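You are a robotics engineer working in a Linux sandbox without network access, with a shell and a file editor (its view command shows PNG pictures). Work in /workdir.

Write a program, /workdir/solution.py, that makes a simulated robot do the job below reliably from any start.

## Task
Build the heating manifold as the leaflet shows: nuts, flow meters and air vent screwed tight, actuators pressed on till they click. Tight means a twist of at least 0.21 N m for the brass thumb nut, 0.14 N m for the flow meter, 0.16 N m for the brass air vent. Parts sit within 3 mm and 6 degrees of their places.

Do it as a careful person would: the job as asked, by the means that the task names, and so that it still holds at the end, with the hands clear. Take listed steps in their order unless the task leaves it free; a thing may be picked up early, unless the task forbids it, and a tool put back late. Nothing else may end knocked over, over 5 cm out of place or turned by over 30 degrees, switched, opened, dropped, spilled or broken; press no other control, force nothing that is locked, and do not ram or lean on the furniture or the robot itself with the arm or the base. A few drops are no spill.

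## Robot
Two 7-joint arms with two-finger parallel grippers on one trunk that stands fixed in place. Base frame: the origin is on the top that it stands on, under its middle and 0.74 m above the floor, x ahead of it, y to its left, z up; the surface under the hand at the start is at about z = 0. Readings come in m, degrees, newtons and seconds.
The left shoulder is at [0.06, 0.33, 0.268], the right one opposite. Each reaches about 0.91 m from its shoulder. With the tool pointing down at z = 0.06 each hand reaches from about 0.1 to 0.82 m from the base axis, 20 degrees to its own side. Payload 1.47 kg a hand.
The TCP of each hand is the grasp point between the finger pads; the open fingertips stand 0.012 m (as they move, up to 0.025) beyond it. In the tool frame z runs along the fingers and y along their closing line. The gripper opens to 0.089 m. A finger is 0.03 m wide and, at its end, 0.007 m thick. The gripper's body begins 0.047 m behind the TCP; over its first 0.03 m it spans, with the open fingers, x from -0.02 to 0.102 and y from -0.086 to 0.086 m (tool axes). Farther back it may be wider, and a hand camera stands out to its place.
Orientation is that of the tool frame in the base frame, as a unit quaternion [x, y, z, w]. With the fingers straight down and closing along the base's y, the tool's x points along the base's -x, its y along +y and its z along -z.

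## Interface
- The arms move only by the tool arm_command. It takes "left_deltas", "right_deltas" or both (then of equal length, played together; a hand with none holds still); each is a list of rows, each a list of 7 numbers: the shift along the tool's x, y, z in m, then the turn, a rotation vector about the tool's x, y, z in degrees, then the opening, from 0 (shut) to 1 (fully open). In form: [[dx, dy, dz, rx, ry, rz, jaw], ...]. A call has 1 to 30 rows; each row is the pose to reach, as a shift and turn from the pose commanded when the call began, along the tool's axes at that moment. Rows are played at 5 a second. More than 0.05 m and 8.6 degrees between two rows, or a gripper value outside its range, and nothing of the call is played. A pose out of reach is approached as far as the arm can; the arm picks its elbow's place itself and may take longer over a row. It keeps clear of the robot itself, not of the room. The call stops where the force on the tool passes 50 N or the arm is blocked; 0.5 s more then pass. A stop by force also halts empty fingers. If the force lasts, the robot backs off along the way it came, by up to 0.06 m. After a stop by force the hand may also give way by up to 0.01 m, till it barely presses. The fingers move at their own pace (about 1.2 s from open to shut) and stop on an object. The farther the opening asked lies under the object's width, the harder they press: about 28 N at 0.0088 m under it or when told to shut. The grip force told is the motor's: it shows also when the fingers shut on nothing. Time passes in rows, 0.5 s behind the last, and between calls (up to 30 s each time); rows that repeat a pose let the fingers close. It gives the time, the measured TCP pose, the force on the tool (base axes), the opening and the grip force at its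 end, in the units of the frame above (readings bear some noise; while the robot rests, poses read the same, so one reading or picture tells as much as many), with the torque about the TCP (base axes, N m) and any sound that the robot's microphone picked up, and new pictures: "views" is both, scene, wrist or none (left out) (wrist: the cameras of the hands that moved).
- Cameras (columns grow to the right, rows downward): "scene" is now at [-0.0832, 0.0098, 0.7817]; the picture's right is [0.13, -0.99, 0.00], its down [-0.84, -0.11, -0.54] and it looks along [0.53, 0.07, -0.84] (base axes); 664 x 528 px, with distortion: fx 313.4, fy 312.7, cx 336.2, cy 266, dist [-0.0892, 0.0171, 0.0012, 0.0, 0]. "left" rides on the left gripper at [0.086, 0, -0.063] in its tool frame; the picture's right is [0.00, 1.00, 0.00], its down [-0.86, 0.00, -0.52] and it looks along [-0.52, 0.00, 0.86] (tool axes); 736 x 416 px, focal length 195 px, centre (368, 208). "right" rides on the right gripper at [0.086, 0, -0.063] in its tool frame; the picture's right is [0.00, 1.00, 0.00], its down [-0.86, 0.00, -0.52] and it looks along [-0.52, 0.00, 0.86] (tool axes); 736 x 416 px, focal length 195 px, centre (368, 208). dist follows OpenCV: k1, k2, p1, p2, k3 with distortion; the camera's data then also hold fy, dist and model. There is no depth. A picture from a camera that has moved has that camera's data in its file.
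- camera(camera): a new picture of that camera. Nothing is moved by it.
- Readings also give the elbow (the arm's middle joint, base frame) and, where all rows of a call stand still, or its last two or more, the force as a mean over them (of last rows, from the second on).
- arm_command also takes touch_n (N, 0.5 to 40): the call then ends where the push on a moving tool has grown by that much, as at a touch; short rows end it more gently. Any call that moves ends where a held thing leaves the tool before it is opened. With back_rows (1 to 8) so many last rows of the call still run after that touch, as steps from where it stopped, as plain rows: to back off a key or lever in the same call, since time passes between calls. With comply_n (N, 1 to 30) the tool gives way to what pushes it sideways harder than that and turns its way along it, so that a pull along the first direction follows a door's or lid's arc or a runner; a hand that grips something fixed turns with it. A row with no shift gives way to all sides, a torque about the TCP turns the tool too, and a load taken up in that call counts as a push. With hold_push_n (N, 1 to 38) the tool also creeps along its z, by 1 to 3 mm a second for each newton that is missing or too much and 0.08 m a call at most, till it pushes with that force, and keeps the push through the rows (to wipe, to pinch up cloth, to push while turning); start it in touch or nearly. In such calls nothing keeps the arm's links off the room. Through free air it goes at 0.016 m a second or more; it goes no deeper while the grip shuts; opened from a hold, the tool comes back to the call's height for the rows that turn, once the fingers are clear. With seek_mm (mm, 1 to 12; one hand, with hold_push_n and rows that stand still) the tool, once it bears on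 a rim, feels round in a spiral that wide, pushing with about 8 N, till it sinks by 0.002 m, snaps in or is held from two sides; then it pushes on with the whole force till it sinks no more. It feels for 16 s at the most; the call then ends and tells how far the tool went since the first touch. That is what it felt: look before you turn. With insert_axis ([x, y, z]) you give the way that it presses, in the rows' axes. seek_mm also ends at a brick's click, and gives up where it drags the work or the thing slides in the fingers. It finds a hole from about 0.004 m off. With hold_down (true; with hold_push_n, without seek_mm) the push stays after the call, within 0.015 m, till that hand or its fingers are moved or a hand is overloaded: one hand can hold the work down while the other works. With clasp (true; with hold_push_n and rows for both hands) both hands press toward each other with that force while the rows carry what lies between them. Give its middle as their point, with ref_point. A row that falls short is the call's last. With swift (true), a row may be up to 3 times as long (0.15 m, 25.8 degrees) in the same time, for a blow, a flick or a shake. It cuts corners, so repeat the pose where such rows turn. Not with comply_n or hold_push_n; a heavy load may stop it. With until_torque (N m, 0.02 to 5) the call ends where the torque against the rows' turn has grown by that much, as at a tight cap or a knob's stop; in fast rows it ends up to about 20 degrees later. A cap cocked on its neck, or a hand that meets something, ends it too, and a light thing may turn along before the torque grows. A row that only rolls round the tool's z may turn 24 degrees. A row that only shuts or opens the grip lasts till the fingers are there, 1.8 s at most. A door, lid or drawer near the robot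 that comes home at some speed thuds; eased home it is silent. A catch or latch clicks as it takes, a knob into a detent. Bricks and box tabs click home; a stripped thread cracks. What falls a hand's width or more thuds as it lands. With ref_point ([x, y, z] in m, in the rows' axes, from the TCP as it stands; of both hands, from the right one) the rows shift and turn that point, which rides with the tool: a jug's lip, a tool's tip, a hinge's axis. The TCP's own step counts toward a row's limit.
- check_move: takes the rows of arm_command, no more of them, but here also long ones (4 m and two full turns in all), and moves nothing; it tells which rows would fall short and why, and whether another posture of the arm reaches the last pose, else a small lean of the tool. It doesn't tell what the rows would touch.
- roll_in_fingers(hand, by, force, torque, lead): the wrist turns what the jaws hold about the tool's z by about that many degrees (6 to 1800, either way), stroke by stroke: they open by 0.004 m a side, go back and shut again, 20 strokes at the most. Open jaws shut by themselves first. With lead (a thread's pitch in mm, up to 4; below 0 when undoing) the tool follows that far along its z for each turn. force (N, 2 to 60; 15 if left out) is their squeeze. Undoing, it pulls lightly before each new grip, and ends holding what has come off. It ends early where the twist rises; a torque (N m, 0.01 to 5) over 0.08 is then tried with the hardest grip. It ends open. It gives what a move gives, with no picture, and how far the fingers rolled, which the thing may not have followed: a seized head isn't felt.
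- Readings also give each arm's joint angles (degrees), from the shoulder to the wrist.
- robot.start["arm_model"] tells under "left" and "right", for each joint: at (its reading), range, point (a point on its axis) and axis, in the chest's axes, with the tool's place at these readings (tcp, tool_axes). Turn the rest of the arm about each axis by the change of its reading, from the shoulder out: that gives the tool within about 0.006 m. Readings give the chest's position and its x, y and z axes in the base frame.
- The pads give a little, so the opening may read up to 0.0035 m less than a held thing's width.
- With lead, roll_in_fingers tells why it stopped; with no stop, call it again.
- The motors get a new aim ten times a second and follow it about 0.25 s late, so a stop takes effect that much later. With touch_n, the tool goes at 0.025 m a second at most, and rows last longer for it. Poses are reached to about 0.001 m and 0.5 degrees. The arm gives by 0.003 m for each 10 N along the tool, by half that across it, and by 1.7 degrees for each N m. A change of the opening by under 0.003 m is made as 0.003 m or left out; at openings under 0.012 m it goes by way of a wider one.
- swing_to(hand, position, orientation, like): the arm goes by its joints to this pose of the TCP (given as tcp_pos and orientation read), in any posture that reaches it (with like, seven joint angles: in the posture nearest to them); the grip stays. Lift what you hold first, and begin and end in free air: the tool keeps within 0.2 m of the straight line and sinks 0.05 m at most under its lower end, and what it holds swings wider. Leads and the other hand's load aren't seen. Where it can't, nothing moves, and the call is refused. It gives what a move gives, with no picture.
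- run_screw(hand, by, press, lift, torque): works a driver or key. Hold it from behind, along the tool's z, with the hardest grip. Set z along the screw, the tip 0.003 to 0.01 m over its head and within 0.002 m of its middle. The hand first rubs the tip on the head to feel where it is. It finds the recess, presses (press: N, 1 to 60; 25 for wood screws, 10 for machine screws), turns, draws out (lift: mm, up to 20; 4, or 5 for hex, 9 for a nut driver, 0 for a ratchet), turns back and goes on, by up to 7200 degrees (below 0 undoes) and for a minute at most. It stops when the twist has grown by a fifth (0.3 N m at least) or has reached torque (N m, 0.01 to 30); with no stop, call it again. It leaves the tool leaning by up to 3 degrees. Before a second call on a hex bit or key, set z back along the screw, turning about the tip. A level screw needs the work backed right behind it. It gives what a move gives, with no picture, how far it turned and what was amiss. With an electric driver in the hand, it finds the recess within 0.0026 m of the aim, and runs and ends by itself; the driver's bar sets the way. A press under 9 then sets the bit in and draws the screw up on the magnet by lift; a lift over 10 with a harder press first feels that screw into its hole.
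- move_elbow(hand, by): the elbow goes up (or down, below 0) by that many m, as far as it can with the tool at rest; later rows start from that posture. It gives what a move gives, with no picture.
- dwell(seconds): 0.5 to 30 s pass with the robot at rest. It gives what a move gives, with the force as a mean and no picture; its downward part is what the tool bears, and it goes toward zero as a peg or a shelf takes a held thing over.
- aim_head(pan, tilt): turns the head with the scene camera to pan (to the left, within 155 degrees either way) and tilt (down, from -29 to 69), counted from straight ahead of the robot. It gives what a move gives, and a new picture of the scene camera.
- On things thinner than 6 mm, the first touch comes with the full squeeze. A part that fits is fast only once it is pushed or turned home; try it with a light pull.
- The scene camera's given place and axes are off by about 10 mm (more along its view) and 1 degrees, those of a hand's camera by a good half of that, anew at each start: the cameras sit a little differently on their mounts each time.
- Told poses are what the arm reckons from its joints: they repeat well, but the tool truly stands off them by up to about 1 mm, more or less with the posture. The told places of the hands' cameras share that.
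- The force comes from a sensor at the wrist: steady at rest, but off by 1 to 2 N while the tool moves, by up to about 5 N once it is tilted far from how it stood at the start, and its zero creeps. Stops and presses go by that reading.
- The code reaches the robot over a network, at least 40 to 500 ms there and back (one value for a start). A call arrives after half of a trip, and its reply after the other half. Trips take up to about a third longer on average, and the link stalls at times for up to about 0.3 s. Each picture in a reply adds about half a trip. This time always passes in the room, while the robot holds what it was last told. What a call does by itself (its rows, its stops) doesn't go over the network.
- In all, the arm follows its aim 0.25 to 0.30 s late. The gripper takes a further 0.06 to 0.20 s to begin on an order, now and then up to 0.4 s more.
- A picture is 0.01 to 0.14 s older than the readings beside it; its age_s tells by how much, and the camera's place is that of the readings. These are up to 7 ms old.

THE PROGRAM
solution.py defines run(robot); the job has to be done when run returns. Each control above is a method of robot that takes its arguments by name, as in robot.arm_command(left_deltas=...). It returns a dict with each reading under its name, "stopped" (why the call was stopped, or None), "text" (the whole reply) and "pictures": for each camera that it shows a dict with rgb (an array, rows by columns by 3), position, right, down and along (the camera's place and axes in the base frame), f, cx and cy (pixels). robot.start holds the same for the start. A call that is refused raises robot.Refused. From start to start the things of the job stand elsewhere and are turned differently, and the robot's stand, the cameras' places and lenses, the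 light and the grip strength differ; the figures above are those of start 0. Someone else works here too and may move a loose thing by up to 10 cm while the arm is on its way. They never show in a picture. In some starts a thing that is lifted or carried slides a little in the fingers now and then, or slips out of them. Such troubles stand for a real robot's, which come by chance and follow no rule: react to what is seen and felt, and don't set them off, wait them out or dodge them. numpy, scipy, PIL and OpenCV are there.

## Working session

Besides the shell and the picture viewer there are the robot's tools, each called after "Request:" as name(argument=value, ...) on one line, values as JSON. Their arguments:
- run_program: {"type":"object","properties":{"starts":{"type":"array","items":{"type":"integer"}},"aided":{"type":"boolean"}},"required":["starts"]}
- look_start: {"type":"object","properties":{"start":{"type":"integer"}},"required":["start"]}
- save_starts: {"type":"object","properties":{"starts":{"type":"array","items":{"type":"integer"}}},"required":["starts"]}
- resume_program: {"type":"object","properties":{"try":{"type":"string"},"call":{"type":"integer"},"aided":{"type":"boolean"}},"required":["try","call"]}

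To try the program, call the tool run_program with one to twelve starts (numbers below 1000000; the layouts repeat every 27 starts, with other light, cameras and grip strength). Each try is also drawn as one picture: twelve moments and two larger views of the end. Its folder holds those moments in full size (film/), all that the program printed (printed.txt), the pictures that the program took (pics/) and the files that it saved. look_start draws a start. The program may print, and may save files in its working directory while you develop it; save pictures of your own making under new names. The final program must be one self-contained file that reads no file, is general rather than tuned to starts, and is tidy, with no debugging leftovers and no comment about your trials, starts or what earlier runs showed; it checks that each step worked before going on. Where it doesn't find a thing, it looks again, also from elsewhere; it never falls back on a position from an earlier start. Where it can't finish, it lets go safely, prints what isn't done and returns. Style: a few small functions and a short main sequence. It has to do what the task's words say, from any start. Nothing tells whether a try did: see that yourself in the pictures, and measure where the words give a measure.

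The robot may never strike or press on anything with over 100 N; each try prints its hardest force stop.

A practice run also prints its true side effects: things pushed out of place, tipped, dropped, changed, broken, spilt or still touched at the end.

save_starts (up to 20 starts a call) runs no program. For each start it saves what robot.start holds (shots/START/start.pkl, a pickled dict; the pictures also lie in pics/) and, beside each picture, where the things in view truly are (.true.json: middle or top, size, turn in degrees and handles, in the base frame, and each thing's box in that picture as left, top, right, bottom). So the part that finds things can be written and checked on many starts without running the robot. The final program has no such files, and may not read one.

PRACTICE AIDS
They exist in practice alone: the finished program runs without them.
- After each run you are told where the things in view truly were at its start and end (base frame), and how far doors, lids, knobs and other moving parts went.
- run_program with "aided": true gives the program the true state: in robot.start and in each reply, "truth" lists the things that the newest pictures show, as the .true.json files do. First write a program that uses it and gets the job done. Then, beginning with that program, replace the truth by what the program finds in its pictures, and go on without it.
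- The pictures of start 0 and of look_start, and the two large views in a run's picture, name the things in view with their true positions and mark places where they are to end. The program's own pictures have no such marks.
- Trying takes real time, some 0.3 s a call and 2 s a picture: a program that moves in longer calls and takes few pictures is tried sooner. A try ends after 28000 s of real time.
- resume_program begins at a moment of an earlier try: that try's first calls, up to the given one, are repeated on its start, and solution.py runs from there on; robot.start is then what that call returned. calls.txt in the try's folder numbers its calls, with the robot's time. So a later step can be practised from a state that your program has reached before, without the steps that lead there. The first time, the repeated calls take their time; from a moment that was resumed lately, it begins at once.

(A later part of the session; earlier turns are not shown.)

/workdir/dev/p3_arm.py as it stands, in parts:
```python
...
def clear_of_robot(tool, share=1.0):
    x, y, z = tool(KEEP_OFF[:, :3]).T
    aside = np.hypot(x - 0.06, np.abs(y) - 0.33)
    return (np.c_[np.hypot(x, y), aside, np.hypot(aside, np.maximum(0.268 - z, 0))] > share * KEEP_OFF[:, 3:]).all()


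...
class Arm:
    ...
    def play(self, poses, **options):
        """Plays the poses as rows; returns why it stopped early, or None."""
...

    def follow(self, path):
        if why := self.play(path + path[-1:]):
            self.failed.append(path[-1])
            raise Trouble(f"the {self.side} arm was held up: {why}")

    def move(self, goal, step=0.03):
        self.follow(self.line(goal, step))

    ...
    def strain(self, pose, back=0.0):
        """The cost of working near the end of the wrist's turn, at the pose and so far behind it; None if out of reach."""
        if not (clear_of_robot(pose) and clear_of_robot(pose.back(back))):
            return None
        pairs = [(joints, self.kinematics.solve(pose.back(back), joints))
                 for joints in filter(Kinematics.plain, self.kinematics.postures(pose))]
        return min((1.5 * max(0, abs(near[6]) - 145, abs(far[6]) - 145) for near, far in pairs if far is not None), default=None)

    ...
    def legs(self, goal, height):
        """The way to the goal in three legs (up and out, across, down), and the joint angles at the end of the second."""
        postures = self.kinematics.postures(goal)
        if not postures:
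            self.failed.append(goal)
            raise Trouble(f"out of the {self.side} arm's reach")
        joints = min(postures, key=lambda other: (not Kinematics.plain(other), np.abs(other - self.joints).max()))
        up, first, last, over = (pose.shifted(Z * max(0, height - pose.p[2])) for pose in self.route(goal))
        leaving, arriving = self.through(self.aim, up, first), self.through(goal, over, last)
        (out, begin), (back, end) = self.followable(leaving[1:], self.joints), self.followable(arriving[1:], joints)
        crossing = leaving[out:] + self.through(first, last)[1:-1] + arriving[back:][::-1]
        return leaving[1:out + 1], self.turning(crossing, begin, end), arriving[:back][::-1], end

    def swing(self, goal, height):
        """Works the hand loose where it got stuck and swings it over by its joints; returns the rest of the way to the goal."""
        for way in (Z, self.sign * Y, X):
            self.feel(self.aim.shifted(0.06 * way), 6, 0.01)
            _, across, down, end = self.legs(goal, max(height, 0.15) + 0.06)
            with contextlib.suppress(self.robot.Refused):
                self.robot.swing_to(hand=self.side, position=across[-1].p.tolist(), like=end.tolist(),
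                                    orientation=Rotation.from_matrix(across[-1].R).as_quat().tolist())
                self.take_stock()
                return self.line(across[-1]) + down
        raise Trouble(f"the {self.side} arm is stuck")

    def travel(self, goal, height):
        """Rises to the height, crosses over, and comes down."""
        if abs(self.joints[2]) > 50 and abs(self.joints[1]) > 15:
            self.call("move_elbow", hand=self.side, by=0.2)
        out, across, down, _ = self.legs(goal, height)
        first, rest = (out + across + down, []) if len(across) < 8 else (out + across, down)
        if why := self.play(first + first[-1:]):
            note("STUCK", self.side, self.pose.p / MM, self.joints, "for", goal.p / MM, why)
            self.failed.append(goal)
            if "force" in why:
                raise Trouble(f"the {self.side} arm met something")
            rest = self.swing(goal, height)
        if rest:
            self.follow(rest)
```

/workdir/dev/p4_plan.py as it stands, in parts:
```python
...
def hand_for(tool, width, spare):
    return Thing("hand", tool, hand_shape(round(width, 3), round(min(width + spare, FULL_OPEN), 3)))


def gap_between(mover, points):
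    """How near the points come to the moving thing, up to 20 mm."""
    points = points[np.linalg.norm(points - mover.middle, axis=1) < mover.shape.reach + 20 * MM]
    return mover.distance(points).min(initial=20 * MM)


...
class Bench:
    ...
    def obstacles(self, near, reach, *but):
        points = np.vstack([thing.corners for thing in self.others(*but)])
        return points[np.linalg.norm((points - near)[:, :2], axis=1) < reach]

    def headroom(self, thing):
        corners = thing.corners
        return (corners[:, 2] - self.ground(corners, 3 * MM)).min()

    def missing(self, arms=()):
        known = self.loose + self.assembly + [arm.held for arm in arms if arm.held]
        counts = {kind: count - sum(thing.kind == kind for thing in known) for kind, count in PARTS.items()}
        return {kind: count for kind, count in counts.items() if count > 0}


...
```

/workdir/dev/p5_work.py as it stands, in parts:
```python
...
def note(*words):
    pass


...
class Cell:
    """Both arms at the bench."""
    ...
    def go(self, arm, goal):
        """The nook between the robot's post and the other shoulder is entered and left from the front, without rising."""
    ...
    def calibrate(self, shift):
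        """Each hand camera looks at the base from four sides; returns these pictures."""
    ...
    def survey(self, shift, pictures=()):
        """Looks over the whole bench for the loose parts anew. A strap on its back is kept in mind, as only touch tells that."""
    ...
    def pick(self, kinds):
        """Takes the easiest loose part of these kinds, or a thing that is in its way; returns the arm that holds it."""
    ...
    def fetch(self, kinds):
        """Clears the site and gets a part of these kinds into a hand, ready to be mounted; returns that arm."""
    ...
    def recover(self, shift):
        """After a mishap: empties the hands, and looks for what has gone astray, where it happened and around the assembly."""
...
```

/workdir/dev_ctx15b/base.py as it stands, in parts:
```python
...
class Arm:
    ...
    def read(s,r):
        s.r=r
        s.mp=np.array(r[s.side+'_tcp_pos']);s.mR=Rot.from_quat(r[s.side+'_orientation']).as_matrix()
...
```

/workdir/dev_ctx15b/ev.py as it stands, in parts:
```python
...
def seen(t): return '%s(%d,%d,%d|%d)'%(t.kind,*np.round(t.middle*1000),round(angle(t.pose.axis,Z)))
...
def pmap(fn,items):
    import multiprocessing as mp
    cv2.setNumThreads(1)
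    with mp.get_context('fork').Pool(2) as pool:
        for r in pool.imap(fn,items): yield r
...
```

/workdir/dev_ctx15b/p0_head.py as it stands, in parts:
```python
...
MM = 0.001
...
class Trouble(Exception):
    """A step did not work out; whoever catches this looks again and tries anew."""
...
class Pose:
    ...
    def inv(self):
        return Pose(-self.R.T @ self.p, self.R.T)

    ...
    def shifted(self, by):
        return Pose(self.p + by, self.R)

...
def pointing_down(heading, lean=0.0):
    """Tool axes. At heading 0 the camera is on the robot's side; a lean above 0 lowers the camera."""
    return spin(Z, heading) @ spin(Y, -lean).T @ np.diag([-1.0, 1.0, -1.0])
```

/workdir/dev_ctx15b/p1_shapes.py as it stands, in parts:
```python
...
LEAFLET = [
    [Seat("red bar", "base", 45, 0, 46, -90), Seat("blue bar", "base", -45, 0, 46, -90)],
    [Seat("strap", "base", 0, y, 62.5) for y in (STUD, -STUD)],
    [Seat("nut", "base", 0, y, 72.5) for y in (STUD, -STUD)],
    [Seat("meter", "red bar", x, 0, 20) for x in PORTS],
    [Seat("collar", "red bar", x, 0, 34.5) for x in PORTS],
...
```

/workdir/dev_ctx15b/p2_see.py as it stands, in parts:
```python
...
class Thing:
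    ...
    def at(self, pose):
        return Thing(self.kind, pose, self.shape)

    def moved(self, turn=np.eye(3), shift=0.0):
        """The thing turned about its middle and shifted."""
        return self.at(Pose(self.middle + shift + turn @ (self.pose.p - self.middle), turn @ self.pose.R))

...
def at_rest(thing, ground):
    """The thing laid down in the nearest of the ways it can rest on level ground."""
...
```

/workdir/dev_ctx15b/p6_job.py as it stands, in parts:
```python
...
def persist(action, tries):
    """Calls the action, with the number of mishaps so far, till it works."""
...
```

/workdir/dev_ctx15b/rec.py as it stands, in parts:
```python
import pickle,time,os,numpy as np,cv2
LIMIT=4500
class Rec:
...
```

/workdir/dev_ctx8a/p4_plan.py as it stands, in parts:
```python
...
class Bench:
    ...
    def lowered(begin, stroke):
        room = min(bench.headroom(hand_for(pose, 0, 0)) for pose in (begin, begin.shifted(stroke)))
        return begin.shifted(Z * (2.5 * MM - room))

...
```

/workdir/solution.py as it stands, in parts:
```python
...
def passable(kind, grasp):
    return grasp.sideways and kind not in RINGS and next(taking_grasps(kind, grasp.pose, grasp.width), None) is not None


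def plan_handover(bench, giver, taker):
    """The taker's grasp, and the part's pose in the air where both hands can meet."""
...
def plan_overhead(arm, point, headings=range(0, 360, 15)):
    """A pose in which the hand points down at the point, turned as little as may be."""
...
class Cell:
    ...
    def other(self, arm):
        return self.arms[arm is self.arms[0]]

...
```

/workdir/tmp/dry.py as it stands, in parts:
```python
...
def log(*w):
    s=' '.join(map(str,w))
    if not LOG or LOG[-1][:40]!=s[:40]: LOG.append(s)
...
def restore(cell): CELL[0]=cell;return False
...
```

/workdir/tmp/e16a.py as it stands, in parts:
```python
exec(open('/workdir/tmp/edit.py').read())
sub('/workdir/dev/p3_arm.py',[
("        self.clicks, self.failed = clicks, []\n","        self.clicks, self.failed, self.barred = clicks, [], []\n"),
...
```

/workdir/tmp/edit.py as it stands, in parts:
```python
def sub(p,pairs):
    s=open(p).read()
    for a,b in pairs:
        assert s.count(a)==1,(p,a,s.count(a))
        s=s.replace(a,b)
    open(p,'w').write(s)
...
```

```bash
cd /workdir && export OMP_NUM_THREADS=1 OPENBLAS_NUM_THREADS=1 && cp dev_ctx15b/p5_work.py dev/p5_work.py && cat > tmp/e16b.py <<'E'
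exec(open('/workdir/tmp/edit.py').read())
sub('/workdir/dev/p3_arm.py',[
('''    def follow(self, path):
        if why := self.play(path + path[-1:]):
            self.failed.append(path[-1])
            raise Trouble(f"the {self.side} arm was held up: {why}")
''','''    def balked(self, goal, why):
        """Notes that the hand did not get to the goal, so that other ways are tried next; returns the Trouble to raise."""
        self.failed.append(goal)
        self.barred.append(goal.p)
        return Trouble(f"the {self.side} arm {why}")

    def follow(self, path):
        if why := self.play(path + path[-1:]):
            raise self.balked(path[-1], f"was held up: {why}")
'''),
('''            self.failed.append(goal)
            raise Trouble(f"out of the {self.side} arm's reach")
''','''            raise self.balked(goal, "does not reach that far")
'''),
('''        raise Trouble(f"the {self.side} arm is stuck")
''','''        raise self.balked(goal, "is stuck")
'''),
('''            self.failed.append(goal)
            if "force" in why:
                raise Trouble(f"the {self.side} arm met something")
            rest''','''            if "force" in why:
                raise self.balked(goal, "met something")
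            self.failed.append(goal)
            rest'''),
])
E
python3 tmp/e16b.py && diff dev_ctx15b/p3_arm.py dev/p3_arm.py; diff dev_ctx15b/p4_plan.py dev/p4_plan.py
cat > tmp/inj4.py <<'E'

# practice only: puts a part down close to the robot's post, then has it fetched from there
import os, zlib
DICE = np.random.default_rng(zlib.crc32(os.getcwd().encode()))
def drop_near_robot(cell, arm):
    held = arm.held
    for _ in range(3000):
        own = DICE.random() < 0.6
        x, y = DICE.uniform(0.06, 0.125), arm.sign * (DICE.uniform(0.05, 0.2) if own else -DICE.uniform(0.05, 0.14))
        R = pointing_down(DICE.uniform(0, 360), DICE.choice([0, 0, -25, 25]))
        thing = held.at(Pose(R=R) @ held.pose)
        thing = lowered(thing.moved(shift=np.array([x, y, 0.05]) - thing.middle), cell.bench.ground)
        tool = thing.pose @ held.pose.inv()
        hand = hand_for(tool, arm.width, 0.02)
        points = cell.bench.obstacles(thing.middle, 0.3)
        if cell.bench.headroom(hand) > MM and clear_of_robot(tool, 1.1) and arm.strain(tool, 0.06) == 0 and min(gap_between(hand, points), gap_between(thing, points)) > 6 * MM:
            break
    else:
        raise Trouble("no spot")
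    cell.go(arm, tool.shifted(Z * 0.025))
    arm.move(tool.shifted(Z * 0.003), 0.01)
    note("INJECT", seen(thing), arm.side)
    arm.held, arm.opening = None, arm.width + 0.025
    arm.play([arm.aim] * 3)
def nook(robot):
    cell = Cell(robot); restore(cell)
    persist(lambda mishaps: cell.survey(0.0, cell.calibrate(0.015 * mishaps * (-1) ** mishaps)), 4)
    kind = ["meter", "meter", "actuator", "collar", "vent", "meter", "nut", "red thermometer"][int(os.environ.get("KIND", zlib.crc32(os.getcwd().encode()) >> 5)) % 8]
    bench = cell.bench
    bench.in_the_way = lambda thing: False
    persist(lambda m: (m and cell.recover(0), cell.pick([kind])), 4)
    rest = [thing.middle for thing in bench.loose if thing.kind == kind]
    bench.due = lambda kinds: [t for t in bench.loose if t.kind in kinds and all(np.linalg.norm(t.middle - p) > 0.02 for p in rest)]
    step = [next(seat for s in LEAFLET for seat in s if seat.kind == kind)]
    def again(mishaps):
        shift = 0.02 * (mishaps % 3 - 1)
        cell.recover(shift)
        if kind in bench.missing() or mishaps % 4 == 3:
            cell.survey(shift)
        arm = cell.fetch([kind])
        cell.go(arm, Pose([0.3, 0, 0.2], arm.aim.R))
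        note("FETCHED", kind, mishaps)
        print("fetched", kind, mishaps)
    for turn in range(5):
        arm = next(arm for arm in cell.arms if arm.held)
        try:
            drop_near_robot(cell, arm)
        except Trouble as trouble:
            note("INJECT TROUBLE", trouble)
        persist(again, 8)
E
cat > tmp/dry4.py <<'E'
src=open('/workdir/tmp/dry.py').read().split("for r in pmap")[0]
exec(src)
exec(open('/workdir/tmp/inj4.py').read())
_drop=drop_near_robot
def drop_near_robot(cell,arm):
    h=arm.held;_drop(cell,arm);t=at_rest(h.at(arm.pose@h.pose),cell.bench.ground);cell.bench.loose.append(t);log('dropped',seen(t),arm.side)
run=nook
for r in pmap(one,[int(a) for a in sys.argv[1:] if a[0]!='-']): print(r,flush=True)
E
time KIND=0 python3 tmp/dry4.py -v 24 7
```

```text
97c97
<         self.clicks, self.failed = clicks, []
---
>         self.clicks, self.failed, self.barred = clicks, [], []
148a149,154
>     def balked(self, goal, why):
>         """Notes that the hand did not get to the goal, so that other ways are tried next; returns the Trouble to raise."""
>         self.failed.append(goal)
>         self.barred.append(goal.p)
>         return Trouble(f"the {self.side} arm {why}")
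> 
151,152c157
<             self.failed.append(path[-1])
<             raise Trouble(f"the {self.side} arm was held up: {why}")
---
>             raise self.balked(path[-1], f"was held up: {why}")
183a189,192
>     def barred_near(self, pose, within):
>         """How often the arm could not get to a place this near to the pose."""
>         return sum(np.linalg.norm(pose.p - place) < within for place in self.barred)
> 
186c195,196
<         failures = sum(np.linalg.norm(pose.p - old.p) < 0.03 and (pose.R * old.R).sum() > 2.85 for old in self.failed)
---
>         failures = self.barred_near(pose, 0.15) + sum(np.linalg.norm(pose.local(old.p) * [1, 1, 0.4]) < 0.03
>                                                       for old in self.failed if (pose.R * old.R).sum() > 2.85)
238,239c248
<             self.failed.append(goal)
<             raise Trouble(f"out of the {self.side} arm's reach")
---
>             raise self.balked(goal, "does not reach that far")
257c266
<         raise Trouble(f"the {self.side} arm is stuck")
---
>         raise self.balked(goal, "is stuck")
267d275
<             self.failed.append(goal)
269c277,278
<                 raise Trouble(f"the {self.side} arm met something")
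---
>                 raise self.balked(goal, "met something")
>             self.failed.append(goal)
390c390,391
<             if arm.strain(view) is not None:
---
>             past_post = arm.sign * view.p[1] < 0 and view.p[0] < min(0.05, thing.middle[0] - MM)
>             if not past_post and not arm.barred_near(view, 0.04) and arm.strain(view) is not None:
L24 cpu 15 sim 386 calls 162 fetched meter 0
fetched meter 0
fetched meter 0
fetched meter 0
fetched meter 0
  ELBOW right [  75.  -31.  -65.  120.  -29.   75. -159.]
  JUMP right ['arm_command', 'stack'] [  75.  -31.  -65.  120.  -29.   75. -159.] [  17.  -12.  -18.  117.   -3.   74. -173.]
  take meter(444,-211,19|97) right tilt 0 cost 97 fits 0 spare 16.0
  dropped meter(62,132,11|97) right
  take meter(62,132,11|97) right tilt 0 cost 113 fits 0 spare 16.0
  dropped meter(98,-99,31|0) left
  take meter(98,-99,31|0) left tilt 0 cost 15 fits 1 spare 16.0
  dropped meter(76,173,31|0) left
  take meter(76,173,31|0) right tilt 12 cost 50 fits 1 spare 16.0
  dropped meter(70,86,31|0) right
  take meter(70,86,31|0) left tilt 0 cost 0 fits 1 spare 16.0
  dropped meter(86,-88,31|0) left
  take meter(86,-88,31|0) right tilt 0 cost 0 fits 1 spare 16.0
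L7 cpu 14 sim 357 calls 152 fetched meter 0
fetched meter 0
fetched meter 0
fetched meter 0
fetched meter 0
  ELBOW right [-86. -22.  70. 117.  22.  72. 155.]
  JUMP right ['arm_command', 'stack'] [-86. -22.  70. 117.  22.  72. 155.] [-21.  -7.  14. 113.   1.  73. 166.]
  take meter(494,-164,20|97) right tilt 0 cost 97 fits 0 spare 16.0
  dropped meter(110,-106,11|97) right
  take meter(110,-106,11|97) right tilt 0 cost 97 fits 0 spare 16.0
  dropped meter(98,-99,31|0) left
  take meter(98,-99,31|0) left tilt 0 cost 15 fits 1 spare 16.0
  dropped meter(124,-90,31|0) left
  take meter(124,-90,31|0) right tilt 0 cost 0 fits 1 spare 16.0
  dropped meter(70,-199,31|0) right
  take meter(70,-199,31|0) right tilt 24 cost 55 fits 1 spare 16.0
  dropped meter(91,78,31|0) right
  take meter(91,78,31|0) left tilt 0 cost 0 fits 1 spare 16.0
real	0m15.757s
user	0m28.934s
sys	0m0.197s
```

```bash
cd /workdir && export OMP_NUM_THREADS=1 OPENBLAS_NUM_THREADS=1 && python3 - <<'E'
exec(open('/workdir/tmp/edit.py').read())
sub('/workdir/tmp/inj4.py',[
('''        arm = cell.fetch([kind])
        cell.go(arm, Pose([0.3, 0, 0.2], arm.aim.R))
''','''        arm = cell.pick([kind]) if turn < 4 else cell.fetch([kind])
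        if not arm.grasp.fits and passable(kind, arm.grasp):
            cell.go(arm, plan_handover(bench, arm, cell.other(arm))[1] @ arm.held.pose.inv())
        else:
            cell.go(arm, plan_overhead(arm, np.array([0.36, 0, 0.14])))
''')])
sub('/workdir/dev/rec.py',[("LIMIT=4500","LIMIT=1500")])
E
KIND=0 python3 tmp/dry4.py -v 24 7; KIND=2 python3 tmp/dry4.py 3 12;  KIND=3 python3 tmp/dry4.py 1 15; cp -r dev dev_ctx16a; python3 tmp/mk.py - - nook tmp/inj4.py; cat solution.py
```

```text
L24 cpu 18 sim 349 calls 147 fetched meter 0
fetched meter 0
fetched meter 0
fetched meter 0
fetched meter 0
  ELBOW right [  75.  -31.  -65.  120.  -29.   75. -159.]
  JUMP right ['arm_command', 'stack'] [  75.  -31.  -65.  120.  -29.   75. -159.] [  17.  -12.  -18.  117.   -3.   74. -173.]
  take meter(444,-211,19|97) right tilt 0 cost 97 fits 0 spare 16.0
  dropped meter(62,132,11|97) right
  take meter(62,132,11|97) right tilt 0 cost 113 fits 0 spare 16.0
  dropped meter(98,-155,11|97) right
  take meter(98,-155,11|97) right tilt 24 cost 131 fits 0 spare 16.0
  dropped meter(101,-127,11|97) right
  take meter(101,-127,11|97) right tilt 24 cost 131 fits 0 spare 16.0
  dropped meter(79,-165,11|97) right
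  HIT hand robot ['arm_command', 'stack'] right -1.6 [  78. -112.  102.] robot(36,0,200|0)
  take meter(79,-165,11|97) right tilt 24 cost 131 fits 0 spare 16.0
  dropped meter(83,-153,11|97) right
  take meter(83,-153,11|97) right tilt 24 cost 131 fits 0 spare 16.0
L7 cpu 15 sim 379 calls 159 fetched meter 0
fetched meter 0
fetched meter 0
fetched meter 0
fetched meter 0
  ELBOW right [-86. -22.  70. 117.  22.  72. 155.]
  JUMP right ['arm_command', 'stack'] [-86. -22.  70. 117.  22.  72. 155.] [-21.  -7.  14. 113.   1.  73. 166.]
  take meter(494,-164,20|97) right tilt 0 cost 97 fits 0 spare 16.0
  dropped meter(110,-106,11|97) right
  take meter(110,-106,11|97) right tilt 0 cost 97 fits 0 spare 16.0
  dropped meter(62,132,11|97) right
  take meter(62,132,11|97) right tilt 0 cost 113 fits 0 spare 16.0
  dropped meter(98,99,11|97) right
  take meter(98,99,11|97) left tilt 0 cost 97 fits 0 spare 16.0
  dropped meter(67,-134,11|97) left
  take meter(67,-134,11|97) left tilt 0 cost 114 fits 0 spare 16.0
  dropped meter(84,-137,11|97) left
  take meter(84,-137,11|97) left tilt 0 cost 113 fits 0 spare 16.0
L3 cpu 16 sim 404 calls 166 fetched actuator 0
fetched actuator 0
fetched actuator 0
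fetched actuator 0
fetched actuat
  ELBOW right [ 105.  -44.  -85.  109.  -45.   80. -148.]
  SHORT ik right ['arm_command', 'stack'] [ 523. -354.  309.] tilt 15 [ 167. -115.   -4.  114. -141.  168. -140.]
  STUCK right [ 531.86428571 -345.80714286  306.06207043] [ 166.56138013 -114.57885593   -3.63889963  114.47746379 -141.08501317
  167.63914684 -140.28549727] for [ 160. -550.  300.] it fell short
  SWING right ['swing_to', 'stack'] [ 170. -104.   -1.  105. -148.  171. -145.] [-45. -29.   1. 122.   1.  87. -43.]
  dropped actuator(98,-155,21|90) right
  dropped actuator(91,78,21|90) right
  dropped actuator(77,146,21|90) left
L12 cpu 14 sim 391 calls 162 fetched actuator 0
fetched actuator 0
fetched actuator 0
fetched actuator 0
fetched actuat
  dropped actuator(120,-98,21|90) right
  dropped actuator(110,-106,21|90) right
  dropped actuator(62,132,21|90) right
  dropped actuator(98,99,21|90) right
  dropped actuator(124,-90,21|90) left
L1 cpu 12 sim 315 calls 134 fetched collar 0
fetched collar 0
fetched collar 0
fetched collar 0
fetched collar 0
  dropped collar(120,-98,7|0) right
  dropped collar(98,99,7|0) right
  dropped collar(98,-155,7|0) right
  dropped collar(70,-199,7|0) right
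  dropped collar(91,78,7|0) right
L15 cpu 12 sim 335 calls 140 fetched collar 0
fetched collar 0
fetched collar 0
fetched collar 0
fetched collar 0
  dropped collar(120,-98,7|0) right
  dropped collar(98,99,7|0) right
  dropped collar(70,-199,7|0) right
  dropped collar(91,78,7|0) right
  dropped collar(76,173,7|0) left
import sys;sys.path.insert(0,'/workdir/dev')
import harness
def run(robot): harness.launch(robot,'nook',open('/workdir/tmp/inj4.py').read())
```

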